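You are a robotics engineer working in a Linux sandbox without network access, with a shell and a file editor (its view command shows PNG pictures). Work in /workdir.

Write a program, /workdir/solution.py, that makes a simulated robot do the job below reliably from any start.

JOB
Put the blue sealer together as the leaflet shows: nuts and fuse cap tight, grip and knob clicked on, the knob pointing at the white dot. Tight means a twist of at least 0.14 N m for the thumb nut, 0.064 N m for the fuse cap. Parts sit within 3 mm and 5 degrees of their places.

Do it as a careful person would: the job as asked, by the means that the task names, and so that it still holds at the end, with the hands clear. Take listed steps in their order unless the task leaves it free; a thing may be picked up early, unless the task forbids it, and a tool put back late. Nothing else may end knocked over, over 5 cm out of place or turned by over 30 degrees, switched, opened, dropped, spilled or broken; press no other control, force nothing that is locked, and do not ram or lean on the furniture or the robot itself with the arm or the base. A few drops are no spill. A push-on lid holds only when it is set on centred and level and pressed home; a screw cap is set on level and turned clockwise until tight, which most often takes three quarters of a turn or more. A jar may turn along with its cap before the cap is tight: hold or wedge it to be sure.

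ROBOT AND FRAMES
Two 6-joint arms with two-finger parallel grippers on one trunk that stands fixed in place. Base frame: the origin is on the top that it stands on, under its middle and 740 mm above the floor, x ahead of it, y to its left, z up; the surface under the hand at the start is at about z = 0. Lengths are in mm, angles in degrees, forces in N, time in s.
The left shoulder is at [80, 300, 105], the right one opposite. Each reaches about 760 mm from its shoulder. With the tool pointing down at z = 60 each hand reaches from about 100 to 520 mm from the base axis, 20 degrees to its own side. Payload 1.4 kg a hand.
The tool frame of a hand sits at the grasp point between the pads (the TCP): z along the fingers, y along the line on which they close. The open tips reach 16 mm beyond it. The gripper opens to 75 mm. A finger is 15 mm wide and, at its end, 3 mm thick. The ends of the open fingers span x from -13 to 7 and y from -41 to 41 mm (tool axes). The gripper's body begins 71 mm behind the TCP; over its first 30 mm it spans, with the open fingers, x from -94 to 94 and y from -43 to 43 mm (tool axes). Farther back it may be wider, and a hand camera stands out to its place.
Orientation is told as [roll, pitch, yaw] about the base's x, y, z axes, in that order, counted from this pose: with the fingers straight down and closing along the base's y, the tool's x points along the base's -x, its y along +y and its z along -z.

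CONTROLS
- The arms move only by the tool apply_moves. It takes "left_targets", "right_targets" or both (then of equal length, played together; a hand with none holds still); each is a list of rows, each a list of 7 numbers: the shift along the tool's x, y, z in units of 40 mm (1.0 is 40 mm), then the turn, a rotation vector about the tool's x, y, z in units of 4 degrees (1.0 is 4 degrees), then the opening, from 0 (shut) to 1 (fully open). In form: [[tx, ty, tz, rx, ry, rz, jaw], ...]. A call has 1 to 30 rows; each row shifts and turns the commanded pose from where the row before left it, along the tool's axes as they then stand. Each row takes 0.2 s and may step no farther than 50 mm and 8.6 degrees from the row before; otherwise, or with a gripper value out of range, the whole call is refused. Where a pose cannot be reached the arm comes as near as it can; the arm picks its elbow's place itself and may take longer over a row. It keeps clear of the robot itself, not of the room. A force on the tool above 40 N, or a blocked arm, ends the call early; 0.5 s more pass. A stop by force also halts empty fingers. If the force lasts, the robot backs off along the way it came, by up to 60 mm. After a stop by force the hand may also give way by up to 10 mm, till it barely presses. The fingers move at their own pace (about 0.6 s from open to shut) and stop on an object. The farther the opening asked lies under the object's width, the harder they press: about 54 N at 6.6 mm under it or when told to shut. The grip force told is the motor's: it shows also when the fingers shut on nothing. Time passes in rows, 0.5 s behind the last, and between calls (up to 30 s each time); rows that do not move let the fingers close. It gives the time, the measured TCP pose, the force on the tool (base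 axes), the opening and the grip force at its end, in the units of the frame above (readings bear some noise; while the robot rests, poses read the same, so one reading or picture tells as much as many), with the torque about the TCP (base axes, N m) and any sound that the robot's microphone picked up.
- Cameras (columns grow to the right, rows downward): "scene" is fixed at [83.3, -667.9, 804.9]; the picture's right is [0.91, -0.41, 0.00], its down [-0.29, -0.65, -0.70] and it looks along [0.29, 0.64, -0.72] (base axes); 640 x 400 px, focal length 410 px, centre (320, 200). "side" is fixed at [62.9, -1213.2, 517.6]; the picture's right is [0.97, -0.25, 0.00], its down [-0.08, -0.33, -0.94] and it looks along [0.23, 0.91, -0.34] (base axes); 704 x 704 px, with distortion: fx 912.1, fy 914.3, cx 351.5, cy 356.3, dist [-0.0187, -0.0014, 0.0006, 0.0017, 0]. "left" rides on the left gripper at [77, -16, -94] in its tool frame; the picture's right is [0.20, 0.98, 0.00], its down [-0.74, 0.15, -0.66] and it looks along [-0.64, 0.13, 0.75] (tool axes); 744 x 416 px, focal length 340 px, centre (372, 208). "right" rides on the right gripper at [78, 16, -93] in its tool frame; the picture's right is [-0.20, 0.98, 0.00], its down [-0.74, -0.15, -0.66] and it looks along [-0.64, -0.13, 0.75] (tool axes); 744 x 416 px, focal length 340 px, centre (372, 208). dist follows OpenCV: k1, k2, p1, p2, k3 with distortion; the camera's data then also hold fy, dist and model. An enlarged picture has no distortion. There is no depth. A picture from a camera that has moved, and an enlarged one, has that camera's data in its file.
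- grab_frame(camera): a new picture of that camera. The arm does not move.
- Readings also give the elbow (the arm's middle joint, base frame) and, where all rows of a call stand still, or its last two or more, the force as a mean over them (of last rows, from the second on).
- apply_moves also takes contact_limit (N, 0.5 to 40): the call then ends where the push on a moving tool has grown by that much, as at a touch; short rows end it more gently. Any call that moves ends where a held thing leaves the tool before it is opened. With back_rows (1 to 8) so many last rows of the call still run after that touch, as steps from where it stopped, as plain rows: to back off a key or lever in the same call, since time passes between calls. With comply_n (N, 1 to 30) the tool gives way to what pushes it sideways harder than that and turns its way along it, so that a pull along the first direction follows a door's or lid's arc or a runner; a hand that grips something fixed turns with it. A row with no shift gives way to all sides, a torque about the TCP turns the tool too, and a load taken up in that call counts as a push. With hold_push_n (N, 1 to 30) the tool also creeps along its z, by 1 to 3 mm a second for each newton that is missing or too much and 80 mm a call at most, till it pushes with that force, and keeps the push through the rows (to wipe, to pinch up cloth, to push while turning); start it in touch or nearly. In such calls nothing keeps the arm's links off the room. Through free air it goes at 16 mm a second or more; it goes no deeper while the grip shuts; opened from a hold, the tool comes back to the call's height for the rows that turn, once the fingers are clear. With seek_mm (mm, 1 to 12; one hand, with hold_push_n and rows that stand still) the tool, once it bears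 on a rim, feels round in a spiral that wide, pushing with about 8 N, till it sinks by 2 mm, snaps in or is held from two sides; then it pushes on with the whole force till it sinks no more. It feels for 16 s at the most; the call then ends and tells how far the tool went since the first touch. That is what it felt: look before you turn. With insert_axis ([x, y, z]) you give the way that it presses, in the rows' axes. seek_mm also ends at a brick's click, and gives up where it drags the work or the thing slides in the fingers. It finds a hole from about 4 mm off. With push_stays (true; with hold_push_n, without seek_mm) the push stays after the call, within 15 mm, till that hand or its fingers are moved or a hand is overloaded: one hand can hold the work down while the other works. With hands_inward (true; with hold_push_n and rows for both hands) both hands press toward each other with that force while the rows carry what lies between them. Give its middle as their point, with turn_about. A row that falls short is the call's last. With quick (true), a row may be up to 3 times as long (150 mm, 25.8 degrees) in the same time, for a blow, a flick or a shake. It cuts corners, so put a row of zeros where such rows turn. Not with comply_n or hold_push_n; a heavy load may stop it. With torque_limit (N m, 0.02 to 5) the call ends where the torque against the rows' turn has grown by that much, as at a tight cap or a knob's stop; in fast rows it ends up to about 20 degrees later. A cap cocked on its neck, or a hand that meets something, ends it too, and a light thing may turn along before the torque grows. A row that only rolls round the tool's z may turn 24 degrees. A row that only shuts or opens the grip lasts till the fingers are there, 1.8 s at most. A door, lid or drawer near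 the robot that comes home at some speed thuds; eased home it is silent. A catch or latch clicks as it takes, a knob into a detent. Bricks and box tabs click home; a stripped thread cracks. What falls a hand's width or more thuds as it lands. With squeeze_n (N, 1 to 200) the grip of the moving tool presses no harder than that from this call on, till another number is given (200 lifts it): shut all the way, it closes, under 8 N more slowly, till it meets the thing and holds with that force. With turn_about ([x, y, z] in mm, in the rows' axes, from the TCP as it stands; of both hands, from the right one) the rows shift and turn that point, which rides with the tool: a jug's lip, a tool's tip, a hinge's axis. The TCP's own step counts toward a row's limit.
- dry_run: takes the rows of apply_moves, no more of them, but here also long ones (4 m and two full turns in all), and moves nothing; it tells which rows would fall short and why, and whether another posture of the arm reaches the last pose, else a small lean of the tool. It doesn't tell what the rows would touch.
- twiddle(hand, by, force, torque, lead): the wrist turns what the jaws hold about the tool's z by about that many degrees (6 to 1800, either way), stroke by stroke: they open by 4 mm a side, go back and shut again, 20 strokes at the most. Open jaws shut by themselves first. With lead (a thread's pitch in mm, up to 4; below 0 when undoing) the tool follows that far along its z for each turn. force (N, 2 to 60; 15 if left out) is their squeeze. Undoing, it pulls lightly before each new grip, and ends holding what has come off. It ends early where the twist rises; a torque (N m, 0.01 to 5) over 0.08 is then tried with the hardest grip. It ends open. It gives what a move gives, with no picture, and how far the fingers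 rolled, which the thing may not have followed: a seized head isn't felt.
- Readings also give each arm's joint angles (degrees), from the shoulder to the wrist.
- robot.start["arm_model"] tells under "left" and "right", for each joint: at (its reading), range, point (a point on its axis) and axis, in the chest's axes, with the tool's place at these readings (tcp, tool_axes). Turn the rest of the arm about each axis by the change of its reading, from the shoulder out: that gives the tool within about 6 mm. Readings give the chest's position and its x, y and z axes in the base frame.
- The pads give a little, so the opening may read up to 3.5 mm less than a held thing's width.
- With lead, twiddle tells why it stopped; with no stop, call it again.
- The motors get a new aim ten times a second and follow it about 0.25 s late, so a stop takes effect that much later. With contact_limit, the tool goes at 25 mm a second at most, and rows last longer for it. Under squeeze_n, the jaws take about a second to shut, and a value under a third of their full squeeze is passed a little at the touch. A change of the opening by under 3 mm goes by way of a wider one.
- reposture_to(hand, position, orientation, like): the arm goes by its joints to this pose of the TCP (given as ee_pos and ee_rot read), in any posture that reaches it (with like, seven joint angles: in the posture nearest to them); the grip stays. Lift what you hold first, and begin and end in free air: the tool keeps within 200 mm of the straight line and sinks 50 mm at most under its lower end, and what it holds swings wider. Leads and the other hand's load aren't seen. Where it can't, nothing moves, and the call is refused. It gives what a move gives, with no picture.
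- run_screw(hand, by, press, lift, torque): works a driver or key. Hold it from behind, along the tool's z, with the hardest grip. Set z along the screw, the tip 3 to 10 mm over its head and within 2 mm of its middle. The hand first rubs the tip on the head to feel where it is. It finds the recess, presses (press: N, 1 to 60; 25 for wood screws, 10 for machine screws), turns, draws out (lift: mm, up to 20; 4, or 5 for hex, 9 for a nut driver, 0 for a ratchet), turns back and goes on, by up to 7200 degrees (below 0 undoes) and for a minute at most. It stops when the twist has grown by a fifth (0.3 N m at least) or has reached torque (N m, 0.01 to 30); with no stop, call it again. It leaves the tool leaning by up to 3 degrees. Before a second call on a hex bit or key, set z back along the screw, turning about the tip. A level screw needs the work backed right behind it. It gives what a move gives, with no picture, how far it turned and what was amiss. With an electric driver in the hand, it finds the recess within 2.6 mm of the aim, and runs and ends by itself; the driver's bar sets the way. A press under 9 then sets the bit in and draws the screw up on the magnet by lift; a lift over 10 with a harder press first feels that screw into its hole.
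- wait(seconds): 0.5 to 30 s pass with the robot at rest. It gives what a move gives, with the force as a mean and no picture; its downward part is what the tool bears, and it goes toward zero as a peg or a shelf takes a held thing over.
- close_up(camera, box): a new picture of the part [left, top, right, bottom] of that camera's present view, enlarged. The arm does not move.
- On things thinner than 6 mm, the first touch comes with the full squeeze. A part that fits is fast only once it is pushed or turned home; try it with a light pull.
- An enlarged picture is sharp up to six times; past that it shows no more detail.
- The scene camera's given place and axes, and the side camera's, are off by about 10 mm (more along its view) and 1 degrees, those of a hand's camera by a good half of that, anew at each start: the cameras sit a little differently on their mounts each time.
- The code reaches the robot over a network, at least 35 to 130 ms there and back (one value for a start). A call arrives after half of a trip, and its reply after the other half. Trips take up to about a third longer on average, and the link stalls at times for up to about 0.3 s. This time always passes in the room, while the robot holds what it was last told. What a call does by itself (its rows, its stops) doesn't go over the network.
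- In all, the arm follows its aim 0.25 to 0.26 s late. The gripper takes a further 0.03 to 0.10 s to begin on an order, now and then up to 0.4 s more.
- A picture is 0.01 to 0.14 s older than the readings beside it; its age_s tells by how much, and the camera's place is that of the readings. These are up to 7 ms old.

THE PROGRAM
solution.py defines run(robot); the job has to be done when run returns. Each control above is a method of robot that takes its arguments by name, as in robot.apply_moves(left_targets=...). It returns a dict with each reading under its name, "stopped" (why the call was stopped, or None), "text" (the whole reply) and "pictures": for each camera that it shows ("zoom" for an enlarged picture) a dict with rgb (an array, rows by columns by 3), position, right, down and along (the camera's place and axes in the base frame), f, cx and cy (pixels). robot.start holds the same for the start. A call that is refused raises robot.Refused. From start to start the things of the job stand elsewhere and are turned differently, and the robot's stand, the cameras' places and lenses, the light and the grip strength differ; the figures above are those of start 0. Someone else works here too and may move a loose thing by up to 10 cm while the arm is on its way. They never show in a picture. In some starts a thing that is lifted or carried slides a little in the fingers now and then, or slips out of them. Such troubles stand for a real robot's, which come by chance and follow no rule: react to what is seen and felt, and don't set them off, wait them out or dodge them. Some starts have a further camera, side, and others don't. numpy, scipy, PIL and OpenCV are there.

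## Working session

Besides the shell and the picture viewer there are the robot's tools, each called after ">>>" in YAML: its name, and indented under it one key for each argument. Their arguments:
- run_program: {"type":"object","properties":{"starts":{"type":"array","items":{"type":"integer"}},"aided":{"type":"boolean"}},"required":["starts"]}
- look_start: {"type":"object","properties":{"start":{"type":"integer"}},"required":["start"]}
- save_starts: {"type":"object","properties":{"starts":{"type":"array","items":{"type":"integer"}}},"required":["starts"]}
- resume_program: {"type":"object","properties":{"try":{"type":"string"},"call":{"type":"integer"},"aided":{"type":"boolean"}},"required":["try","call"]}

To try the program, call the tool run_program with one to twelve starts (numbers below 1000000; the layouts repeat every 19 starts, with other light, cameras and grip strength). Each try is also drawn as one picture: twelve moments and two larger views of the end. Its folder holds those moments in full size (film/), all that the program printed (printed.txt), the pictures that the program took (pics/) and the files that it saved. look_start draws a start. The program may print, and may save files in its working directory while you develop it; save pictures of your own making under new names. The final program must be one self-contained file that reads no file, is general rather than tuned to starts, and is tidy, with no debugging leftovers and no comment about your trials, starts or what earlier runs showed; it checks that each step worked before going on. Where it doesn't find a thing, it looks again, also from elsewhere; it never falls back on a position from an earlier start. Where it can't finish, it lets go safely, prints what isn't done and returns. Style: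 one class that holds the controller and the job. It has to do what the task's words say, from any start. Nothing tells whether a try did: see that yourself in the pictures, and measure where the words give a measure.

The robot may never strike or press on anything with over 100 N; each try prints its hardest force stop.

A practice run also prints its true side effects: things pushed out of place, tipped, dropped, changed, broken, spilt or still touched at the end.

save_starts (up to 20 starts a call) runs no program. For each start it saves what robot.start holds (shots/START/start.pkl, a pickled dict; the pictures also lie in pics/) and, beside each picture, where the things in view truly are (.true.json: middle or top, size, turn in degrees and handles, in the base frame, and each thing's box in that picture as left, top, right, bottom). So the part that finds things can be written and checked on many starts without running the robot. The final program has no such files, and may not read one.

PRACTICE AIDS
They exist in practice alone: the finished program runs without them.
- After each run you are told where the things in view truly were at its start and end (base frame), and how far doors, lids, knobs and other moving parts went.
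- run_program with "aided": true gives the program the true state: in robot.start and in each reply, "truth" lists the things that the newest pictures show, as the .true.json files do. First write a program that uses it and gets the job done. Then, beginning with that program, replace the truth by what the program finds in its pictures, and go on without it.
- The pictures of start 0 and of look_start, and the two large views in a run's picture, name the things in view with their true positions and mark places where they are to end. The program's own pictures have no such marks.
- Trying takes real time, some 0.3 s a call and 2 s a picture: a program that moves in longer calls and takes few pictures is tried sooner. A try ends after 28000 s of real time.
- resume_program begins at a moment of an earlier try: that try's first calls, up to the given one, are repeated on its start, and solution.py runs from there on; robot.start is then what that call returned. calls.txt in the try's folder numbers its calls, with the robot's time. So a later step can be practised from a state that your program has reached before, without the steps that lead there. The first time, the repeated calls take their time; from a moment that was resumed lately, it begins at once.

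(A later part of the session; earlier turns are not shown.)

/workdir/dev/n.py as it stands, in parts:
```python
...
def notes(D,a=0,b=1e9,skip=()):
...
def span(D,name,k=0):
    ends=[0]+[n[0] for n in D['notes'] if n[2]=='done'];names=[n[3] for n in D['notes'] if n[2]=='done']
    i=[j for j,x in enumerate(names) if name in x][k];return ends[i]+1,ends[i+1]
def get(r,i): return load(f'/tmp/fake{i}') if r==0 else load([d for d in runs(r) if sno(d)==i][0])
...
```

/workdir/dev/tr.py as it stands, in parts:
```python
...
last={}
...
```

>>> run_program:
  starts: [57,58,60,61,63,64,68,69,71,73,75,85]
  aided: true

```text
start 57: the program ran to its end; ended at 2356 s after 1461 calls; force stops 0; side effects: none; picture: runs/028_start57/film.png
truly, at the start (base frame, mm): sealer base middle [333.0, 37.0, 45.0], turned -91.0 degrees; insulating bar middle [208.0, 308.0, 7.0], turned -57.0 degrees; heating element middle [378.0, 318.0, 18.0], turned -91.0 degrees; strip cover middle [542.0, 327.0, 8.0], turned -136.0 degrees; clamp strip middle [582.0, -291.0, 4.0], turned -111.0 degrees; clamp strip middle [474.0, -270.0, 4.0], turned 87.0 degrees; fuse middle [314.0, 379.0, 24.0], turned 89.0 degrees; pressure arm middle [117.0, 42.0, 23.0], turned -91.0 degrees; hinge pin middle [204.0, 144.0, 7.0], turned 135.0 degrees; thumb nut middle [259.0, -174.0, 9.0], turned -91.0 degrees; thumb nut middle [176.0, -105.0, 9.0], turned 105.0 degrees; thumb nut middle [450.0, -107.0, 9.0], turned 159.0 degrees; thumb nut middle [422.0, -195.0, 9.0], turned -112.0 degrees; fuse cap middle [232.0, -365.0, 11.0], turned -101.0 degrees; timer knob middle [421.0, -273.0, 9.0], turned -80.0 degrees; palm grip middle [245.0, -238.0, 13.0], turned 89.0 degrees
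truly, at the end (base frame, mm): sealer base middle [333.0, 37.0, 45.0], turned -91.0 degrees; insulating bar middle [357.0, 57.0, 57.0], turned -91.0 degrees; heating element middle [358.0, 56.0, 62.0], turned 89.0 degrees; strip cover middle [357.0, 58.0, 58.0], turned 89.0 degrees; clamp strip middle [332.0, 57.0, 56.0], turned -91.0 degrees; clamp strip middle [383.0, 56.0, 56.0], turned 89.0 degrees; fuse middle [296.0, 116.0, 66.0], turned 149.0 degrees; pressure arm middle [358.0, 43.0, 90.0], turned -91.0 degrees; hinge pin middle [347.0, -88.0, 78.0], turned -92.0 degrees; thumb nut middle [360.0, 149.0, 75.0], turned -33.0 degrees; thumb nut middle [332.0, 57.0, 69.0], turned 104.0 degrees; thumb nut middle [383.0, 56.0, 69.0], turned 57.0 degrees; fuse cap middle [297.0, 116.0, 77.0], turned 96.0 degrees; timer knob middle [294.0, 3.0, 59.0], turned -91.0 degrees; palm grip middle [360.0, 164.0, 116.0], turned 148.0 degrees; parts board middle [343.0, 319.0, 12.0], turned -91.0 degrees
Setback: there is no place to look from
The sealer is put together.
sim 2356 cpu 388 real 3974 {'apply_moves': 2284, 'reposture_to': 14, 'grab_frame': 323, 'close_up': 283} calls 1461

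start 58: the program ran to its end; ended at 3034 s after 1752 calls; force stops 0; side effects: none; picture: runs/028_start58/film.png
truly, at the start (base frame, mm): sealer base middle [393.0, 136.0, 45.0], turned -92.0 degrees; insulating bar middle [271.0, 129.0, 7.0], turned 80.0 degrees; heating element middle [348.0, 419.0, 18.0], turned -86.0 degrees; strip cover middle [548.0, 400.0, 8.0], turned 13.0 degrees; clamp strip middle [130.0, -61.0, 4.0], turned -142.0 degrees; clamp strip middle [596.0, -160.0, 4.0], turned 144.0 degrees; fuse middle [279.0, 474.0, 24.0], turned 94.0 degrees; pressure arm middle [217.0, 239.0, 23.0], turned -89.0 degrees; hinge pin middle [126.0, 190.0, 7.0], turned 146.0 degrees; thumb nut middle [188.0, 52.0, 9.0], turned -95.0 degrees; thumb nut middle [325.0, -57.0, 9.0], turned -74.0 degrees; thumb nut middle [282.0, -23.0, 9.0], turned -2.0 degrees; thumb nut middle [282.0, -128.0, 9.0], turned 146.0 degrees; fuse cap middle [230.0, -84.0, 11.0], turned -79.0 degrees; timer knob middle [393.0, -100.0, 9.0], turned -116.0 degrees; palm grip middle [172.0, -175.0, 13.0], turned 179.0 degrees
truly, at the end (base frame, mm): sealer base middle [393.0, 136.0, 45.0], turned -92.0 degrees; insulating bar middle [417.0, 156.0, 57.0], turned 88.0 degrees; heating element middle [418.0, 155.0, 62.0], turned 88.0 degrees; strip cover middle [417.0, 155.0, 58.0], turned -92.0 degrees; clamp strip middle [443.0, 154.0, 56.0], turned -92.0 degrees; clamp strip middle [393.0, 156.0, 56.0], turned -92.0 degrees; fuse middle [358.0, 216.0, 66.0], turned 105.0 degrees; pressure arm middle [417.0, 143.0, 90.0], turned -91.0 degrees; hinge pin middle [406.0, 11.0, 78.0], turned -90.0 degrees; thumb nut middle [415.0, 63.0, 75.0], turned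 -46.0 degrees; thumb nut middle [443.0, 155.0, 69.0], turned -113.0 degrees; thumb nut middle [420.0, 247.0, 75.0], turned 10.0 degrees; thumb nut middle [392.0, 156.0, 69.0], turned 162.0 degrees; fuse cap middle [357.0, 215.0, 77.0], turned -21.0 degrees; timer knob middle [354.0, 102.0, 59.0], turned -92.0 degrees; palm grip middle [420.0, 264.0, 116.0], turned 28.0 degrees
Setback: the clamp strip is not where it was
Setback: the fingers did not get round the clamp strip
Setback: the clamp strip was not caught
Setback: the clamp strip was not caught
Setback: the fingers lost the thumb nut
The sealer is put together.
sim 3034 cpu 596 real 4653 {'apply_moves': 2647, 'reposture_to': 11, 'grab_frame': 311, 'close_up': 301} calls 1752

start 60: the program ran to its end; ended at 2306 s after 1424 calls; force stops 0; side effects: none; picture: runs/028_start60/film.png
truly, at the start (base frame, mm): sealer base middle [412.0, 316.0, 45.0], turned -88.0 degrees; heating element middle [308.0, 614.0, 18.0], turned -89.0 degrees; strip cover middle [446.0, 581.0, 8.0], turned 91.0 degrees; clamp strip middle [555.0, 6.0, 4.0], turned 175.0 degrees; clamp strip middle [458.0, 24.0, 4.0], turned -85.0 degrees; pressure arm middle [265.0, 296.0, 23.0], turned -95.0 degrees; hinge pin middle [533.0, 644.0, 7.0], turned -10.0 degrees; thumb nut middle [124.0, 197.0, 9.0], turned -95.0 degrees; thumb nut middle [388.0, 20.0, 9.0], turned 76.0 degrees; thumb nut middle [302.0, 121.0, 9.0], turned 101.0 degrees; thumb nut middle [294.0, 33.0, 9.0], turned 70.0 degrees; fuse cap middle [187.0, 14.0, 11.0], turned -59.0 degrees; timer knob middle [333.0, -18.0, 9.0], turned 7.0 degrees; palm grip middle [98.0, 102.0, 13.0], turned -27.0 degrees; selection case middle [343.0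, -402.0, 15.0], turned -90.0 degrees; black divider middle [393.0, -167.0, 20.0], turned -90.0 degrees
truly, at the end (base frame, mm): sealer base middle [412.0, 316.0, 45.0], turned -88.0 degrees; heating element middle [435.0, 336.0, 62.0], turned 92.0 degrees; strip cover middle [435.0, 336.0, 58.0], turned -88.0 degrees; clamp strip middle [409.0, 335.0, 56.0], turned -88.0 degrees; clamp strip middle [461.0, 337.0, 56.0], turned -88.0 degrees; pressure arm middle [435.0, 324.0, 90.0], turned -88.0 degrees; hinge pin middle [432.0, 191.0, 78.0], turned -90.0 degrees; thumb nut middle [410.0, 336.0, 69.0], turned 153.0 degrees; thumb nut middle [438.0, 244.0, 75.0], turned 120.0 degrees; thumb nut middle [460.0, 337.0, 69.0], turned 18.0 degrees; thumb nut middle [432.0, 428.0, 75.0], turned 70.0 degrees; fuse cap middle [371.0, 392.0, 77.0], turned 4.0 degrees; timer knob middle [375.0, 279.0, 59.0], turned -89.0 degrees; palm grip middle [431.0, 444.0, 116.0], turned 20.0 degrees; cream divider middle [273.0, -167.0, 20.0], turned -90.0 degrees; cream divider middle [313.0, -167.0, 20.0], turned -90.0 degrees
Setback: the fingers did not get round the hinge pin
The sealer is put together.
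sim 2306 cpu 345 real 3783 {'apply_moves': 2222, 'reposture_to': 9, 'grab_frame': 281, 'close_up': 257} calls 1424

start 61: the program ran to its end; ended at 2356 s after 1573 calls; force stops 0; side effects: none; picture: runs/028_start61/film.png
truly, at the start (base frame, mm): sealer base middle [381.0, 38.0, 45.0], turned -83.0 degrees; insulating bar middle [136.0, 138.0, 7.0], turned -108.0 degrees; heating element middle [391.0, 318.0, 18.0], turned -91.0 degrees; strip cover middle [509.0, 348.0, 8.0], turned -95.0 degrees; clamp strip middle [451.0, -338.0, 4.0], turned -86.0 degrees; clamp strip middle [598.0, -246.0, 4.0], turned 22.0 degrees; fuse middle [327.0, 379.0, 24.0], turned 89.0 degrees; pressure arm middle [227.0, 24.0, 23.0], turned -90.0 degrees; hinge pin middle [105.0, 123.0, 7.0], turned -17.0 degrees; thumb nut middle [110.0, -59.0, 9.0], turned -91.0 degrees; thumb nut middle [206.0, -153.0, 9.0], turned 109.0 degrees; thumb nut middle [409.0, -194.0, 9.0], turned 139.0 degrees; thumb nut middle [489.0, -242.0, 9.0], turned 179.0 degrees; fuse cap middle [247.0, -172.0, 11.0], turned -93.0 degrees; timer knob middle [305.0, -321.0, 9.0], turned 37.0 degrees; palm grip middle [214.0, -302.0, 13.0], turned -87.0 degrees
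truly, at the end (base frame, mm): sealer base middle [381.0, 38.0, 45.0], turned -83.0 degrees; insulating bar middle [402.0, 60.0, 57.0], turned -83.0 degrees; heating element middle [402.0, 60.0, 62.0], turned 97.0 degrees; strip cover middle [403.0, 61.0, 58.0], turned 97.0 degrees; clamp strip middle [377.0, 58.0, 56.0], turned 97.0 degrees; clamp strip middle [428.0, 63.0, 56.0], turned 97.0 degrees; pressure arm middle [404.0, 47.0, 90.0], turned -83.0 degrees; hinge pin middle [413.0, -84.0, 78.0], turned -85.0 degrees; thumb nut middle [377.0, 57.0, 69.0], turned 34.0 degrees; thumb nut middle [392.0, 152.0, 75.0], turned -49.0 degrees; thumb nut middle [414.0, -31.0, 75.0], turned 134.0 degrees; thumb nut middle [428.0, 64.0, 69.0], turned 158.0 degrees; fuse cap middle [334.0, 111.0, 77.0], turned -73.0 degrees; timer knob middle [348.0, -2.0, 59.0], turned -85.0 degrees; palm grip middle [388.0, 167.0, 116.0], turned 11.0 degrees; parts board middle [355.0, 319.0, 12.0], turned -91.0 degrees
Setback: the timer knob is not where it was
Setback: the pressure arm does not sit right
The sealer is put together.
sim 2356 cpu 431 real 3912 {'apply_moves': 2161, 'reposture_to': 9, 'grab_frame': 312, 'close_up': 277} calls 1573

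start 63: the program ran to its end; ended at 4203 s after 2221 calls; force stops 0; side effects: none; picture: runs/028_start63/film.png
truly, at the start (base frame, mm): sealer base middle [408.0, -2.0, 45.0], turned -88.0 degrees; insulating bar middle [163.0, 260.0, 7.0], turned -56.0 degrees; heating element middle [356.0, 288.0, 18.0], turned -100.0 degrees; strip cover middle [498.0, 325.0, 8.0], turned -16.0 degrees; clamp strip middle [218.0, -341.0, 4.0], turned 178.0 degrees; clamp strip middle [592.0, -256.0, 4.0], turned -54.0 degrees; fuse middle [302.0, 358.0, 24.0], turned 80.0 degrees; pressure arm middle [154.0, 29.0, 23.0], turned -79.0 degrees; hinge pin middle [297.0, 285.0, 15.0], turned 94.0 degrees; thumb nut middle [284.0, -82.0, 9.0], turned -38.0 degrees; thumb nut middle [255.0, -133.0, 9.0], turned -84.0 degrees; thumb nut middle [294.0, -184.0, 9.0], turned 14.0 degrees; thumb nut middle [296.0, -241.0, 9.0], turned -164.0 degrees; fuse cap middle [419.0, -284.0, 11.0], turned 31.0 degrees; timer knob middle [358.0, -253.0, 9.0], turned -10.0 degrees; palm grip middle [83.0, -154.0, 13.0], turned -16.0 degrees
truly, at the end (base frame, mm): sealer base middle [409.0, -1.0, 45.0], turned -88.0 degrees; insulating bar middle [432.0, 20.0, 57.0], turned 93.0 degrees; heating element middle [433.0, 20.0, 62.0], turned 92.0 degrees; strip cover middle [433.0, 19.0, 58.0], turned -87.0 degrees; clamp strip middle [457.0, 21.0, 56.0], turned 93.0 degrees; clamp strip middle [407.0, 18.0, 56.0], turned 93.0 degrees; fuse middle [368.0, 75.0, 66.0], turned 49.0 degrees; pressure arm middle [154.0, 29.0, 23.0], turned -79.0 degrees; hinge pin middle [297.0, 285.0, 15.0], turned 94.0 degrees; thumb nut middle [428.0, 111.0, 75.0], turned -34.0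 degrees; thumb nut middle [458.0, 21.0, 69.0], turned -110.0 degrees; thumb nut middle [436.0, -72.0, 75.0], turned -11.0 degrees; thumb nut middle [407.0, 18.0, 69.0], turned 73.0 degrees; fuse cap middle [368.0, 75.0, 77.0], turned 48.0 degrees; timer knob middle [373.0, -38.0, 59.0], turned -89.0 degrees; palm grip middle [83.0, -154.0, 13.0], turned -16.0 degrees
Setback: the insulating bar does not sit in the fingers as it should
Setback: the insulating bar was not caught
Setback: the clamp strip was not caught
Setback: the clamp strip was not caught
Setback: the clamp strip was not caught
Setback: the clamp strip can't be reached
Setback: the fingers lost the thumb nut
Setback: the fingers lost the thumb nut
Setback: the fuse cap is not down on its seat
Setback: the fuse cap does not go in
Setback: the fuse was not caught
ENOUGH
sim 4203 cpu 1090 real 6015 {'apply_moves': 3278, 'reposture_to': 8, 'grab_frame': 411, 'close_up': 371} calls 2221

start 64: the program ran to its end; ended at 2552 s after 1627 calls; force stops 0; side effects: none; picture: runs/028_start64/film.png
truly, at the start (base frame, mm): sealer base middle [408.0, 25.0, 45.0], turned -84.0 degrees; insulating bar middle [204.0, 266.0, 7.0], turned -64.0 degrees; heating element middle [387.0, 298.0, 18.0], turned -102.0 degrees; strip cover middle [599.0, 333.0, 8.0], turned -70.0 degrees; clamp strip middle [430.0, -216.0, 4.0], turned -98.0 degrees; clamp strip middle [528.0, -298.0, 4.0], turned 113.0 degrees; fuse middle [336.0, 370.0, 24.0], turned 78.0 degrees; pressure arm middle [192.0, 13.0, 23.0], turned 72.0 degrees; hinge pin middle [289.0, 372.0, 7.0], turned -157.0 degrees; thumb nut middle [291.0, -168.0, 9.0], turned 175.0 degrees; thumb nut middle [294.0, -252.0, 9.0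], turned 118.0 degrees; thumb nut middle [380.0, -210.0, 9.0], turned -140.0 degrees; thumb nut middle [331.0, -186.0, 9.0], turned 105.0 degrees; fuse cap middle [387.0, -326.0, 11.0], turned -147.0 degrees; timer knob middle [457.0, -342.0, 9.0], turned -115.0 degrees; palm grip middle [187.0, -190.0, 13.0], turned -109.0 degrees
truly, at the end (base frame, mm): sealer base middle [408.0, 25.0, 45.0], turned -83.0 degrees; insulating bar middle [430.0, 47.0, 57.0], turned -83.0 degrees; heating element middle [430.0, 48.0, 62.0], turned 96.0 degrees; strip cover middle [430.0, 48.0, 58.0], turned -83.0 degrees; clamp strip middle [455.0, 50.0, 56.0], turned -83.0 degrees; clamp strip middle [404.0, 45.0, 56.0], turned -84.0 degrees; pressure arm middle [432.0, 34.0, 90.0], turned -83.0 degrees; hinge pin middle [439.0, -98.0, 78.0], turned -84.0 degrees; thumb nut middle [419.0, 139.0, 75.0], turned -171.0 degrees; thumb nut middle [440.0, -44.0, 75.0], turned 117.0 degrees; thumb nut middle [405.0, 44.0, 69.0], turned 112.0 degrees; thumb nut middle [455.0, 50.0, 69.0], turned 41.0 degrees; fuse cap middle [362.0, 98.0, 77.0], turned -93.0 degrees; timer knob middle [375.0, -14.0, 59.0], turned -85.0 degrees; palm grip middle [417.0, 154.0, 116.0], turned -57.0 degrees; cream divider middle [273.0, -467.0, 20.0], turned -90.0 degrees
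Setback: there is no free way
Setback: the palm grip slipped out of the right hand
Setback: the palm grip was not caught
The sealer is put together.
sim 2552 cpu 483 real 4288 {'apply_moves': 2464, 'reposture_to': 18, 'grab_frame': 307, 'close_up': 274} calls 1627

start 68: the program ran to its end; ended at 2626 s after 1483 calls; force stops 0; side effects: none; picture: runs/028_start68/film.png
truly, at the start (base frame, mm): sealer base middle [406.0, 331.0, 45.0], turned -92.0 degrees; insulating bar middle [101.0, 547.0, 7.0], turned -89.0 degrees; heating element middle [331.0, 618.0, 18.0], turned -82.0 degrees; strip cover middle [526.0, 635.0, 8.0], turned -118.0 degrees; clamp strip middle [440.0, 11.0, 4.0], turned 97.0 degrees; clamp strip middle [585.0, 25.0, 4.0], turned -125.0 degrees; fuse middle [258.0, 669.0, 24.0], turned 98.0 degrees; pressure arm middle [199.0, 282.0, 23.0], turned -105.0 degrees; hinge pin middle [77.0, 523.0, 7.0], turned 169.0 degrees; thumb nut middle [288.0, 130.0, 9.0], turned -106.0 degrees; thumb nut middle [189.0, 78.0, 9.0], turned 89.0 degrees; thumb nut middle [442.0, 125.0, 9.0], turned -31.0 degrees; thumb nut middle [351.0, 133.0, 9.0], turned -78.0 degrees; fuse cap middle [268.0, -43.0, 11.0], turned -10.0 degrees; timer knob middle [329.0, 53.0, 9.0], turned -76.0 degrees; palm grip middle [53.0, 159.0, 13.0], turned 162.0 degrees
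truly, at the end (base frame, mm): sealer base middle [407.0, 331.0, 45.0], turned -92.0 degrees; insulating bar middle [431.0, 351.0, 57.0], turned 89.0 degrees; heating element middle [431.0, 351.0, 62.0], turned -91.0 degrees; strip cover middle [431.0, 350.0, 58.0], turned -92.0 degrees; clamp strip middle [457.0, 350.0, 56.0], turned -91.0 degrees; clamp strip middle [406.0, 351.0, 56.0], turned -91.0 degrees; fuse middle [371.0, 410.0, 66.0], turned 168.0 degrees; pressure arm middle [431.0, 337.0, 90.0], turned -92.0 degrees; hinge pin middle [420.0, 206.0, 78.0], turned 89.0 degrees; thumb nut middle [457.0, 350.0, 69.0], turned -180.0 degrees; thumb nut middle [434.0, 442.0, 75.0], turned 99.0 degrees; thumb nut middle [406.0, 351.0, 69.0], turned -29.0 degrees; thumb nut middle [429.0, 258.0, 75.0], turned -50.0 degrees; fuse cap middle [371.0, 410.0, 77.0], turned 52.0 degrees; timer knob middle [368.0, 297.0, 59.0], turned -93.0 degrees; palm grip middle [435.0, 458.0, 116.0], turned 99.0 degrees
Setback: the thumb nut is not down on its seat
Setback: the fuse does not sit in the fingers as it should
The sealer is put together.
sim 2626 cpu 390 real 4097 {'apply_moves': 2406, 'reposture_to': 10, 'grab_frame': 285, 'close_up': 262} calls 1483

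start 69: the program ran to its end; ended at 2715 s after 1559 calls; force stops 0; side effects: none; picture: runs/028_start69/film.png
truly, at the start (base frame, mm): sealer base middle [399.0, 227.0, 45.0], turned -92.0 degrees; insulating bar middle [55.0, 449.0, 7.0], turned -111.0 degrees; heating element middle [362.0, 506.0, 18.0], turned -78.0 degrees; strip cover middle [443.0, 500.0, 8.0], turned -91.0 degrees; clamp strip middle [416.0, -139.0, 4.0], turned -177.0 degrees; clamp strip middle [437.0, -24.0, 4.0], turned 77.0 degrees; pressure arm middle [152.0, 269.0, 23.0], turned 91.0 degrees; hinge pin middle [190.0, 505.0, 7.0], turned 42.0 degrees; thumb nut middle [253.0, 116.0, 9.0], turned 81.0 degrees; thumb nut middle [201.0, 41.0, 9.0], turned 96.0 degrees; thumb nut middle [372.0, 37.0, 9.0], turned 114.0 degrees; thumb nut middle [277.0, -8.0, 9.0], turned -178.0 degrees; fuse cap middle [240.0, -50.0, 11.0], turned 47.0 degrees; palm grip middle [128.0, 20.0, 13.0], turned -77.0 degrees; black divider middle [393.0, -267.0, 20.0], turned -90.0 degrees; black divider middle [353.0, -267.0, 20.0], turned -90.0 degrees
truly, at the end (base frame, mm): sealer base middle [398.0, 227.0, 45.0], turned -92.0 degrees; insulating bar middle [423.0, 246.0, 57.0], turned 88.0 degrees; heating element middle [424.0, 245.0, 62.0], turned 88.0 degrees; strip cover middle [423.0, 245.0, 58.0], turned 88.0 degrees; clamp strip middle [398.0, 247.0, 56.0], turned -92.0 degrees; clamp strip middle [448.0, 245.0, 56.0], turned 88.0 degrees; pressure arm middle [423.0, 232.0, 90.0], turned -91.0 degrees; hinge pin middle [412.0, 101.0, 78.0], turned -92.0 degrees; thumb nut middle [426.0, 338.0, 75.0], turned 75.0 degrees; thumb nut middle [420.0, 154.0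, 75.0], turned 170.0 degrees; thumb nut middle [398.0, 247.0, 69.0], turned 119.0 degrees; thumb nut middle [449.0, 245.0, 69.0], turned 129.0 degrees; fuse cap middle [363.0, 306.0, 77.0], turned 106.0 degrees; palm grip middle [426.0, 353.0, 116.0], turned -75.0 degrees; cream divider middle [273.0, -267.0, 20.0], turned -90.0 degrees; cream divider middle [313.0, -267.0, 20.0], turned -90.0 degrees
Setback: the clamp strip was not caught
Setback: the clamp strip slipped out of the left hand
Setback: the fingers lost the thumb nut
Setback: the palm grip slipped out of the left hand
Setback: the base was not made out
Setback: the right arm was stopped: out of reach
The sealer is put together.
sim 2715 cpu 427 real 4221 {'apply_moves': 2429, 'reposture_to': 15, 'grab_frame': 327, 'close_up': 297} calls 1559

start 71: the program ran to its end; ended at 2338 s after 1598 calls; force stops 0; side effects: none; picture: runs/028_start71/film.png
truly, at the start (base frame, mm): sealer base middle [341.0, 78.0, 45.0], turned -95.0 degrees; insulating bar middle [207.0, 328.0, 7.0], turned -152.0 degrees; heating element middle [384.0, 367.0, 18.0], turned -87.0 degrees; strip cover middle [467.0, 403.0, 8.0], turned -88.0 degrees; clamp strip middle [437.0, -195.0, 4.0], turned -120.0 degrees; clamp strip middle [554.0, -227.0, 4.0], turned 104.0 degrees; fuse middle [315.0, 423.0, 24.0], turned 93.0 degrees; pressure arm middle [186.0, 100.0, 23.0], turned -76.0 degrees; hinge pin middle [468.0, 156.0, 7.0], turned 180.0 degrees; thumb nut middle [260.0, -104.0, 9.0], turned 20.0 degrees; thumb nut middle [303.0, -155.0, 9.0], turned 56.0 degrees; thumb nut middle [355.0, -117.0, 9.0], turned 123.0 degrees; thumb nut middle [355.0, -256.0, 9.0], turned -114.0 degrees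; fuse cap middle [208.0, -258.0, 11.0], turned -40.0 degrees; timer knob middle [425.0, -293.0, 9.0], turned 179.0 degrees; palm grip middle [140.0, -175.0, 13.0], turned 50.0 degrees
truly, at the end (base frame, mm): sealer base middle [341.0, 78.0, 45.0], turned -95.0 degrees; insulating bar middle [367.0, 96.0, 57.0], turned 85.0 degrees; heating element middle [368.0, 96.0, 62.0], turned -95.0 degrees; strip cover middle [367.0, 98.0, 58.0], turned 85.0 degrees; clamp strip middle [392.0, 94.0, 56.0], turned -95.0 degrees; clamp strip middle [342.0, 99.0, 56.0], turned -95.0 degrees; pressure arm middle [367.0, 84.0, 90.0], turned -95.0 degrees; hinge pin middle [347.0, -47.0, 78.0], turned -95.0 degrees; thumb nut middle [375.0, 188.0, 75.0], turned 26.0 degrees; thumb nut middle [359.0, 4.0, 75.0], turned 37.0 degrees; thumb nut middle [393.0, 94.0, 69.0], turned 13.0 degrees; thumb nut middle [342.0, 98.0, 69.0], turned -128.0 degrees; fuse cap middle [311.0, 159.0, 77.0], turned -89.0 degrees; timer knob middle [300.0, 47.0, 59.0], turned -96.0 degrees; palm grip middle [378.0, 205.0, 116.0], turned 74.0 degrees; cream divider middle [273.0, -417.0, 20.0], turned -90.0 degrees
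Setback: the hinge pin does not go in
Setback: the hinge pin does not go in
The sealer is put together.
sim 2338 cpu 433 real 3998 {'apply_moves': 2233, 'reposture_to': 10, 'grab_frame': 346, 'close_up': 298} calls 1598

start 73: the program ran to its end; ended at 2760 s after 1763 calls; force stops 0; side effects: none; picture: runs/028_start73/film.png
truly, at the start (base frame, mm): sealer base middle [414.0, 314.0, 45.0], turned -90.0 degrees; insulating bar middle [156.0, 517.0, 7.0], turned -51.0 degrees; heating element middle [363.0, 607.0, 18.0], turned -75.0 degrees; strip cover middle [461.0, 566.0, 8.0], turned -91.0 degrees; clamp strip middle [393.0, 75.0, 4.0], turned 79.0 degrees; clamp strip middle [477.0, 84.0, 4.0], turned -84.0 degrees; fuse middle [285.0, 648.0, 24.0], turned 105.0 degrees; pressure arm middle [154.0, 250.0, 23.0], turned -93.0 degrees; hinge pin middle [219.0, 651.0, 7.0], turned 171.0 degrees; thumb nut middle [249.0, 226.0, 9.0], turned 101.0 degrees; thumb nut middle [211.0, 133.0, 9.0], turned 119.0 degrees; thumb nut middle [272.0, 146.0, 9.0], turned 85.0 degrees; thumb nut middle [318.0, 152.0, 9.0], turned -114.0 degrees; fuse cap middle [322.0, 60.0, 11.0], turned -146.0 degrees; timer knob middle [317.0, 5.0, 9.0], turned 42.0 degrees; palm grip middle [223.0, 31.0, 13.0], turned 46.0 degrees
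truly, at the end (base frame, mm): sealer base middle [414.0, 315.0, 45.0], turned -89.0 degrees; insulating bar middle [437.0, 335.0, 57.0], turned 91.0 degrees; heating element middle [438.0, 336.0, 62.0], turned 91.0 degrees; strip cover middle [437.0, 335.0, 58.0], turned -90.0 degrees; clamp strip middle [463.0, 336.0, 56.0], turned 91.0 degrees; clamp strip middle [413.0, 335.0, 56.0], turned 91.0 degrees; fuse middle [375.0, 393.0, 66.0], turned 134.0 degrees; pressure arm middle [437.0, 322.0, 90.0], turned -90.0 degrees; hinge pin middle [432.0, 190.0, 78.0], turned 89.0 degrees; thumb nut middle [412.0, 335.0, 69.0], turned 62.0 degrees; thumb nut middle [437.0, 427.0, 75.0], turned 118.0 degrees; thumb nut middle [463.0, 335.0, 69.0], turned 74.0 degrees; thumb nut middle [439.0, 243.0, 75.0], turned -98.0 degrees; fuse cap middle [375.0, 392.0, 77.0], turned -101.0 degrees; timer knob middle [376.0, 279.0, 59.0], turned -89.0 degrees; palm grip middle [436.0, 443.0, 116.0], turned -61.0 degrees
Setback: the pressure arm does not go in
Setback: the pressure arm does not sit right
The sealer is put together.
sim 2760 cpu 475 real 4611 {'apply_moves': 2697, 'reposture_to': 11, 'grab_frame': 383, 'close_up': 325} calls 1763

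start 75: the program ran to its end; ended at 2422 s after 1473 calls; force stops 0; side effects: none; picture: runs/028_start75/film.png
truly, at the start (base frame, mm): sealer base middle [399.0, 38.0, 45.0], turned -85.0 degrees; insulating bar middle [245.0, 349.0, 7.0], turned -92.0 degrees; heating element middle [380.0, 320.0, 18.0], turned -90.0 degrees; strip cover middle [495.0, 345.0, 8.0], turned -88.0 degrees; clamp strip middle [390.0, -225.0, 4.0], turned -94.0 degrees; clamp strip middle [488.0, -248.0, 4.0], turned -177.0 degrees; fuse middle [316.0, 380.0, 24.0], turned 90.0 degrees; pressure arm middle [178.0, 79.0, 23.0], turned -121.0 degrees; hinge pin middle [200.0, 312.0, 7.0], turned 21.0 degrees; thumb nut middle [288.0, -114.0, 9.0], turned 33.0 degrees; thumb nut middle [320.0, -234.0, 9.0], turned 58.0 degrees; thumb nut middle [204.0, -89.0, 9.0], turned -18.0 degrees; thumb nut middle [440.0, -159.0, 9.0], turned 166.0 degrees; fuse cap middle [239.0, -283.0, 11.0], turned 172.0 degrees; timer knob middle [450.0, -314.0, 9.0], turned 10.0 degrees; palm grip middle [145.0, -224.0, 13.0], turned 86.0 degrees
truly, at the end (base frame, mm): sealer base middle [399.0, 38.0, 45.0], turned -86.0 degrees; insulating bar middle [421.0, 60.0, 57.0], turned 94.0 degrees; heating element middle [421.0, 59.0, 62.0], turned 94.0 degrees; strip cover middle [421.0, 58.0, 58.0], turned 95.0 degrees; clamp strip middle [397.0, 58.0, 56.0], turned -86.0 degrees; clamp strip middle [447.0, 62.0, 56.0], turned -86.0 degrees; fuse middle [355.0, 113.0, 66.0], turned 77.0 degrees; pressure arm middle [423.0, 48.0, 90.0], turned -86.0 degrees; hinge pin middle [425.0, -85.0, 78.0], turned -86.0 degrees; thumb nut middle [428.0, -32.0, 75.0], turned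 66.0 degrees; thumb nut middle [396.0, 58.0, 69.0], turned -82.0 degrees; thumb nut middle [447.0, 62.0, 69.0], turned 115.0 degrees; fuse cap middle [355.0, 113.0, 77.0], turned -109.0 degrees; timer knob middle [364.0, 0.0, 59.0], turned -87.0 degrees; palm grip middle [413.0, 169.0, 116.0], turned 138.0 degrees; parts board middle [345.0, 320.0, 12.0], turned -91.0 degrees
Setback: the thumb nut slipped out of the right hand
Setback: the pressure arm does not sit right
Setback: the pressure arm is not where it was
The sealer is put together.
sim 2422 cpu 502 real 4019 {'apply_moves': 2175, 'reposture_to': 16, 'grab_frame': 316, 'close_up': 278} calls 1473

start 85: the program ran to its end; ended at 3322 s after 1956 calls; force stops 0; side effects: none; picture: runs/028_start85/film.png
truly, at the start (base frame, mm): sealer base middle [357.0, 343.0, 45.0], turned -87.0 degrees; insulating bar middle [72.0, 513.0, 7.0], turned 66.0 degrees; heating element middle [334.0, 613.0, 18.0], turned -87.0 degrees; strip cover middle [445.0, 580.0, 8.0], turned -73.0 degrees; clamp strip middle [440.0, 79.0, 4.0], turned -62.0 degrees; clamp strip middle [593.0, 27.0, 4.0], turned -83.0 degrees; fuse middle [265.0, 670.0, 24.0], turned 93.0 degrees; pressure arm middle [189.0, 299.0, 23.0], turned 73.0 degrees; hinge pin middle [484.0, 519.0, 7.0], turned 176.0 degrees; thumb nut middle [278.0, 159.0, 9.0], turned 79.0 degrees; thumb nut middle [312.0, 24.0, 9.0], turned 93.0 degrees; thumb nut middle [319.0, 152.0, 9.0], turned 62.0 degrees; thumb nut middle [360.0, 108.0, 9.0], turned 148.0 degrees; fuse cap middle [130.0, 77.0, 11.0], turned -97.0 degrees; timer knob middle [355.0, 58.0, 9.0], turned 98.0 degrees; palm grip middle [249.0, 78.0, 13.0], turned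 95.0 degrees
truly, at the end (base frame, mm): sealer base middle [357.0, 343.0, 45.0], turned -87.0 degrees; insulating bar middle [379.0, 364.0, 57.0], turned 94.0 degrees; heating element middle [379.0, 364.0, 62.0], turned -87.0 degrees; strip cover middle [379.0, 368.0, 58.0], turned -87.0 degrees; clamp strip middle [408.0, 314.0, 56.0], turned 95.0 degrees; clamp strip middle [357.0, 310.0, 56.0], turned 93.0 degrees; fuse middle [314.0, 419.0, 66.0], turned 65.0 degrees; pressure arm middle [380.0, 351.0, 90.0], turned -86.0 degrees; hinge pin middle [381.0, 219.0, 78.0], turned -87.0 degrees; thumb nut middle [385.0, 272.0, 75.0], turned 110.0 degrees; thumb nut middle [354.0, 363.0, 69.0], turned 105.0 degrees; thumb nut middle [374.0, 456.0, 75.0], turned 46.0 degrees; thumb nut middle [405.0, 366.0, 69.0], turned 66.0 degrees; fuse cap middle [314.0, 418.0, 77.0], turned -49.0 degrees; timer knob middle [321.0, 306.0, 59.0], turned -89.0 degrees; palm grip middle [373.0, 472.0, 116.0], turned 99.0 degrees
Setback: the insulating bar slipped out of the left hand
Setback: the clamp strip was not caught
Setback: the clamp strip was not caught
Setback: the clamp strip was not caught
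Setback: the clamp strip was not caught
Setback: the right arm was stopped: out of reach
Setback: the fingers lost the thumb nut
Setback: the hinge pin does not go in
Setback: the hinge pin does not go in
Setback: the right arm was stopped: out of reach
Setback: the hinge pin is not where it was
The sealer is put together.
sim 3322 cpu 607 real 4995 {'apply_moves': 2809, 'reposture_to': 15, 'grab_frame': 393, 'close_up': 354} calls 1956
```

```bash
cd /workdir/dev; export OMP_NUM_THREADS=1; python v.py 28 | cut -c1-230; python - <<'E' | grep -v '^   arr' | cut -c1-135 | head -75
from n import *
D=get(28,85)
a,b=span(D,'clamp',0);notes(D,a,b,('base','guess','lifted','rub','rubbed'))
E
```

```text
57 bar[-0.4,-0.4,0.0] element[0.6,0.7,0.0] nut[-0.4,-0.7,0.0] nut[-0.5,1.0,0.0] cover[-1.4,-0.4,-0.5] strip[0.1,0.2,1.0] strip[0.0,0.2,1.0] nut[0.1,0.2,1.0] nut[0.0,0.2,1.0] fuse[-0.3,-0.4,0.0] knob[-0.3,-0.4,0.6] cap[-0.4,0.6,0.9
58 bar[-0.8,-0.7,0.0] element[0.1,0.3,0.0] nut[0.2,0.5,0.0] nut[0.1,-0.9,0.0] cover[0.2,-0.7,-0.5] strip[0.3,-0.2,1.0] strip[0.0,0.8,1.0] nut[-0.7,-0.2,1.0] nut[0.0,-0.2,1.0] fuse[-0.7,0.2,0.0] knob[0.3,0.2,0.6] cap[0.3,-0.7,0.9] 
60 bar[-0.2,-0.3,0.0] element[0.8,-0.3,0.0] nut[0.9,-0.5,0.0] nut[0.8,-0.1,0.0] cover[0.8,-0.3,-0.5] strip[0.7,0.2,1.0] strip[0.9,-0.8,1.0] nut[0.7,-0.8,1.0] nut[-0.1,0.2,1.0] fuse[0.6,-0.3,0.0] knob[0.7,-0.3,0.6] cap[0.6,-0.3,0.9
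61 bar[0.7,-0.5,0.0] element[0.7,-0.5,0.0] nut[0.5,0.3,0.0] nut[0.2,0.8,0.0] cover[-0.1,0.6,-0.5] strip[0.9,0.2,1.0] strip[-0.3,-0.0,1.0] nut[-0.1,0.3,1.0] nut[0.7,-0.2,1.0] fuse[-0.2,0.2,0.0] knob[0.7,0.4,0.6]y-2 cap[-0.2,0.2,0.9
63 bar[-0.2,-0.3,0.0] element[-0.1,0.7,0.0] nut[-0.1,0.5,0.0] nut[0.7,-1.1,0.0] cover[0.8,0.7,-0.5] strip[-0.3,-0.8,1.0] strip[0.9,0.2,1.0] nut[-0.3,0.2,1.0] nut[0.9,0.2,1.0] fuse[0.6,-0.3,0.0] knob[0.7,0.7,0.6] cap[0.6,-0.3,0.9] 
64 bar[0.8,0.5,0.0] element[-0.1,0.6,0.0] nut[0.4,-0.6,0.0] nut[0.2,0.8,0.0] cover[-0.1,0.6,-0.5] strip[0.9,0.2,1.0] strip[-0.3,-0.0,1.0] nut[0.9,0.2,1.0] nut[0.8,0.8,1.0] fuse[-0.1,1.2,0.0] knob[-0.3,0.5,0.6]y-2 cap[-0.1,1.2,0.9]
68 bar[-0.8,-0.7,0.0] element[-0.8,-0.7,0.0] nut[0.2,0.5,0.0] nut[0.1,-0.9,0.0] cover[0.2,-0.7,-0.5] strip[-0.7,-0.2,1.0] strip[0.0,-0.2,1.0] nut[-0.7,-0.2,1.0] nut[0.0,-0.2,1.0] fuse[0.3,-0.7,0.0] knob[0.3,0.2,0.6] cap[0.3,-0.7,0
69 bar[0.1,0.3,0.0] element[1.1,1.4,0.0] nut[0.2,0.5,0.0] nut[0.1,0.1,0.0] cover[1.1,0.4,-0.5] strip[0.3,-0.2,1.0] strip[0.0,0.8,1.0] nut[0.2,0.8,1.0] nut[0.0,0.8,1.0] fuse[0.3,-0.7,0.0] knob[0.3,0.2,0.6] cap[0.3,0.3,0.9] arm[1.1,
71 bar[-0.2,0.3,0.0] element[-0.3,1.3,0.0] nut[0.1,0.4,0.0] nut[-0.5,0.3,0.0] cover[-2.2,0.2,-0.5] strip[-0.4,-0.1,1.0] strip[-1.0,0.7,1.0] nut[-0.5,0.9,1.0] nut[-0.0,0.8,1.0] fuse[-0.1,1.1,0.0] knob[-0.5,-0.1,0.6] cap[-0.1,1.1,0.
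73 bar[0.4,-0.7,0.0] element[-0.6,0.4,0.0] nut[0.4,-0.3,0.0] nut[0.4,1.0,0.0] cover[0.4,-0.7,-0.5] strip[-0.1,-0.1,1.0] strip[-0.0,0.8,1.0] nut[0.9,-0.2,1.0] nut[-0.0,-0.2,1.0] fuse[-0.7,0.4,0.0] knob[0.3,-0.6,0.6] cap[0.3,0.3,0.9
75 bar[-0.4,-0.5,0.0] element[0.6,-0.6,0.0] nut[-0.1,0.0,0.0] nut[-0.7,-1.1,0.0] cover[1.6,-0.7,-0.5] strip[-0.6,0.1,1.0] strip[-0.1,0.9,1.0] nut[-0.6,0.1,1.0] nut[-0.2,-0.1,1.0] fuse[0.1,-0.7,0.0] knob[0.5,0.4,0.6] cap[0.1,-0.7,0
85 bar[0.2,-0.9,0.0] element[0.2,-0.9,0.0] nut[0.4,0.2,0.0] nut[0.0,-1.1,0.0] cover[-3.8,-0.7,-0.5] strip? strip? nut[-0.5,-0.4,1.0] nut[-0.1,-0.4,1.0] fuse[-0.1,-1.0,0.0] knob[0.1,0.1,0.6]y-2 cap[0.9,-1.0,0.9] arm[0.2,-0.6,0.1] p
555 995 examined clamp strip [0.71] [441.3  81.2   4.7] [-0. -0.  1.]
555 995 plan clamp strip left 3.57 True False 1.0 False
557 998 before clamp strip 0.63 [ 0.4  1.   0.7  0.6 -0.3  0.2] 557
562 1006 table 1.39 -0.53
568 1015 gripped clamp strip 0.0 [-1.3 -0.5 -2.3 -0.1 -0.3  0.2]
568 1015 setback Setback('the clamp strip was not caught')
578 1036 examined clamp strip [0.67] [511.1  34.    4.4] [ 0. -0.  1.]
578 1036 checked clamp strip 0.82 0.72 0.0 [511.2  32.1   4. ] [511.1  34.    4.4]
580 1042 examined clamp strip [0.65] [511.9  33.8   5.7] [ 0. -0.  1.]
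580 1042 plan clamp strip left 5.26 True False 0.99 False
582 1052 before clamp strip 0.58 [ 1.7 -0.1  0.3  0.5 -0.1 -0.6] 582
587 1060 table 2.47 0.86
592 1068 gripped clamp strip 0.0 [-1.7 -0.6 -2.5  0.  -0.2  0.2]
592 1068 setback Setback('the clamp strip was not caught')
602 1089 examined clamp strip [0.61] [514.6  32.9   4.2] [-0. -0.  1.]
602 1089 checked clamp strip 0.76 0.66 0.15 [514.6  33.7   4.1] [514.6  32.9   4.2]
605 1096 examined clamp strip [0.37] [533.2 -16.2   4.2] [-0. -0.  1.]
605 1096 checked clamp strip 0.49 0.41 0.0 [533.4 -14.6   4. ] [533.2 -16.2   4.2]
608 1103 examined clamp strip [0.48] [495.   82.5   4.4] [-0. -0.  1.]
608 1103 checked clamp strip 0.48 0.48 0.0 [495.   83.1   4.1] [495.   82.5   4.4]
620 1134 examined clamp strip [0.84] [515.3  33.2   4. ] [0. 0. 1.]
620 1134 checked clamp strip 0.78 0.84 0.15 [513.7  32.9   4.1] [515.3  33.2   4. ]
625 1150 examined clamp strip [0.56] [532.5 -16.1   4. ] [0. 0. 1.]
625 1150 checked clamp strip 0.51 0.56 0.0 [533.4 -14.6   4. ] [532.5 -16.1   4. ]
630 1164 examined clamp strip [0.4] [495.9  82.9   4. ] [0. 0. 1.]
630 1164 checked clamp strip 0.49 0.43 0.0 [495.   83.1   4.1] [495.9  82.9   4. ]
634 1180 examined clamp strip [0.81] [514.2  33.7   4. ] [0. 0. 1.]
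634 1180 plan clamp strip left 5.6 True False 0.98 False
636 1188 before clamp strip 0.77 [-8.  -4.6 -0.7 -0.2  0.9  0.1] 636
640 1194 table 2.28 -1.73
644 1200 gripped clamp strip 0.0 [-2.5  0.5 -3.1 -0.4 -0.2  0.3]
644 1200 setback Setback('the clamp strip was not caught')
655 1224 examined clamp strip [0.49] [533.7 -16.    4. ] [0. 0. 1.]
655 1224 checked clamp strip 0.53 0.5 0.0 [533.8 -14.8   4.1] [533.7 -16.    4. ]
660 1237 examined clamp strip [0.41] [495.8  82.3   4. ] [0. 0. 1.]
660 1237 checked clamp strip 0.49 0.44 0.0 [495.7  84.6   4.1] [495.8  82.3   4. ]
664 1250 examined clamp strip [0.84] [514.3  34.2   4. ] [0. 0. 1.]
664 1250 checked clamp strip 0.78 0.84 0.3 [514.7  36.    4.2] [514.3  34.2   4. ]
676 1283 examined clamp strip [0.84] [515.7  33.6   4. ] [0. 0. 1.]
676 1283 plan clamp strip left 6.49 True False 0.94 False
678 1291 before clamp strip 0.79 [ 3.  -1.7  0.6  0.1 -1.6 -0.1] 678
682 1298 table 3.06 -1.21
686 1304 gripped clamp strip 0.1 [-4.9  1.4 -2.7 -0.8 -0.7  0.1]
686 1304 setback Setback('the clamp strip was not caught')
697 1329 examined clamp strip [0.59] [537.  -16.2   4. ] [0. 0. 1.]
697 1329 checked clamp strip 0.54 0.59 0.0 [537.3 -14.3   4. ] [537.  -16.2   4. ]
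702 1343 examined clamp strip [0.82] [519.7  34.7   4. ] [0. 0. 1.]
702 1343 checked clamp strip 0.81 0.82 0.3 [519.8  34.4   4. ] [519.7  34.7   4. ]
706 1354 examined clamp strip [0.42] [502.2  83.8   4. ] [0. 0. 1.]
706 1354 checked clamp strip 0.41 0.42 0.0 [502.3  86.    4. ] [502.2  83.8   4. ]
718 1393 examined clamp strip [0.44] [537.7 -14.1   4. ] [0. 0. 1.]
718 1393 drag clamp strip [537.7 -14.1   4. ] [-67.2  67.2   0. ]
720 1408 setback Setback('the right arm was stopped: out of reach')
726 1426 examined clamp strip [0.48] [539.1 -15.1   4. ] [0. 0. 1.]
726 1426 plan clamp strip left 8.93 True False 0.87 False
728 1435 before clamp strip 0.42 [ 3.6 -2.1  0.2  0.   0.6  0.2] 728
735 1446 table 4.9 -0.45
741 1455 gripped clamp strip 18.7 [-1.2  1.4 -1.1 -0.3 -0.  -0.1]
749 1468 load clamp strip 0.55 [-3.9  0.1  3.5  0.  -1.7  0.1] [0.55, 0.55]
    miss [33.1  5.8] [ 0.9 -4.3 32.   0.5 -0.9 -1.3]
755 1473 load clamp strip 0.59 [ 0.4 -0.  -0.7 -0.   0.1 -0.1] [0.6, 0.59]
    miss [23.1  0.7] [-0.6  0.4 22.9  0.1  0.2 -0. ]
760 1476 load clamp strip 0.45 [ 1.1 -0.1 -1.6 -0.2  0.6 -0.3] [0.58, 0.45]
    miss [12.5  2. ] [-1.8 -0.3 11.8 -0.1  0.6  0.4]
769 1484 inspect clamp strip 0.68 [ 1.3 -0.9  0.7  0.4 -0.1  1.2] [0.55, 0.56]
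769 1484 done clamp strip True
```

```bash
cd /workdir/dev; export OMP_NUM_THREADS=1; python tr.py 28 85 583 592 zzz | cut -c1-110;  python tr.py 28 85 637 644 zzz | cut -c1-110; python - <<'E'
from n import *
for st in (85,71,75):
  D=get(28,st);last=None;dn={n[0]:n[3] for n in D['notes'] if n[2]=='done'};out=[]
  for i,l in enumerate(D['log'],1):
    for t in l[2].get('truth') or []:
        if t['name']=='strip cover' and t['centre']!=last and t['centre'][2] in(58,59): last=t['centre'];out.append(f"{i}:{last[0]:.0f},{last[1]:.0f}")
    if i in dn and out and i<1400: out.append('<'+dn[i][-5:]+'>')
  print(st,*out)
for st in (57,58,60,61,63,64,68,69,71,73,75,85):
  D=get(28,st);out=[];tb=None
  for n in D['notes']:
    if n[2]=='table': tb=n[3]
    if n[2]=='plan': h=n[4][0]
    if n[2]=='gripped' and n[3]=='clamp strip': out.append(f"{h} w{n[4]:.0f} z{n[5][2]:.1f} t{tb if tb is None else round(tb,1)}")
  print(st,' | '.join(out))
E
```

```text
583 l 4 1054 [488.  89.  49.] [  1.  -7. -64.] [ 0. -0. -0.] 34.1    
584 l 5 1056 [487.  90.  29.] [  0.  -6. -64.] [-2.  0.  0.] 34.1    
585 l 5 1057 [486.  88.  30.] [ -0.  -6. -64.] [-2.  1. -0.] 34.1    
586 l 4 1059 [487.  87.  22.] [ -0.  -6. -64.] [-0.  0.  1.] 34.1    
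587 l 6 1060 [488.  86.  17.] [  0.  -6. -65.] [ 1. -2.  4.] 34.1    
      > table 2.47 0.86
588 l 3 1062 [483.  93.  33.] [ -1.  -5. -64.] [-0.  1. -1.] 34.1    
589 l 5 1063 [486.  89.  32.] [  0.  -6. -65.] [-0.  0.  0.] 34.1    
590 l 5 1065 [485.  90.  30.] [ -0.  -6. -64.] [ 1. -1.  1.] 34.1    
591 l 4 1066 [486.  87.  28.] [  0.  -6. -65.] [ 2. -1.  1.] 34.1    
592 l 1 1068 [486.  88.  25.] [ -0.  -6. -65.] [1. 0. 1.] 0.0    
      > gripped clamp strip 0.0 [-1.7 -0.6 -2.5  0.  -0.2  0.2]
      > setback Setback('the clamp strip was not caught')
637 l 4 1190 [486. 100.  36.] [ -1.  -6. -69.] [ 3. -2.  0.] 34.0    
638 l 5 1192 [485.  98.  26.] [ -1.  -6. -69.] [-2.  0. -0.] 34.0    
639 l 3 1193 [486.  96.  19.] [ -2.  -6. -69.] [-0.  0.  1.] 34.0    
640 l 5 1194 [486.  95.  17.] [ -1.  -6. -69.] [ 2. -1.  4.] 34.0    
      > table 2.28 -1.73
641 l 4 1196 [484. 103.  36.] [ -1.  -6. -69.] [ 0.  0. -1.] 34.0    
642 l 5 1198 [484. 102.  28.] [ -2.  -6. -69.] [-2.  1. -0.] 34.0    
643 l 3 1199 [485.  99.  26.] [ -1.  -6. -69.] [ 1.  0. -0.] 34.0    
644 l 1 1200 [486.  99.  26.] [ -1.  -6. -69.] [ 1. -0.  1.] 0.0    
      > gripped clamp strip 0.0 [-2.5  0.5 -3.1 -0.4 -0.2  0.3]
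      > setback Setback('the clamp strip was not caught')
85 535:379,365 545:379,365 <cover> <strip> <strip> <b nut> <b nut> <fuse> < knob> <e cap> 1747:380,365 1753:379,366 1758:378,369 1929:379,368
71 479:366,93 484:367,97 489:367,97 <cover> 539:367,98 <strip> <strip> <b nut> <b nut> <fuse> < knob> 1032:367,97 1061:367,98 <e cap> 1163:367,98 1164:367,98 <e arm>
75 564:421,60 <cover> 656:421,59 <strip> <strip> <b nut> 935:421,58 <b nut> <fuse> < knob> <e cap> <e arm> <e pin>
57 r w19 z-0.3 t0.9 | r w19 z0.5 t2.2
58 l w19 z0.6 t0.8 | r w0 z-2.9 t3.0 | r w19 z-0.1 t3.0 | l w0 z1.1 t6.3 | l w19 z-0.3 t-1.6
60 l w19 z0.1 t-1.7 | l w19 z1.2 t-0.1
61 r w19 z-0.1 t3.4 | r w19 z-0.3 t2.0
63 r w19 z0.4 t0.2 | r w0 z-2.5 t6.4 | r w0 z-1.7 t6.1 | r w0 z-2.1 tNone | r w18 z2.4 t-0.9
64 r w19 z1.2 t0.0 | r w19 z1.2 t0.9
68 l w19 z-0.4 t-1.1 | r w19 z-3.8 t0.8 | l w19 z-0.2 t-1.1
69 l w19 z1.5 t1.8 | l w0 z-3.1 t10.5 | r w19 z-1.2 t-3.4 | l w19 z1.2 t1.0 | l w19 z0.7 t0.8
71 r w19 z0.2 t-0.7 | r w19 z-3.1 t-0.4 | l w19 z-1.3 t-1.3
73 l w19 z2.9 t-0.9 | l w19 z-1.0 t-0.9
75 r w19 z0.6 t1.1 | l w19 z1.2 t4.1 | r w19 z0.3 t0.6
85 l w0 z-2.3 t1.4 | l w0 z-2.5 t2.5 | l w0 z-3.1 t2.3 | l w0 z-2.7 t3.1 | l w19 z-1.1 t4.9 | l w19 z0.1 t4.9
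```

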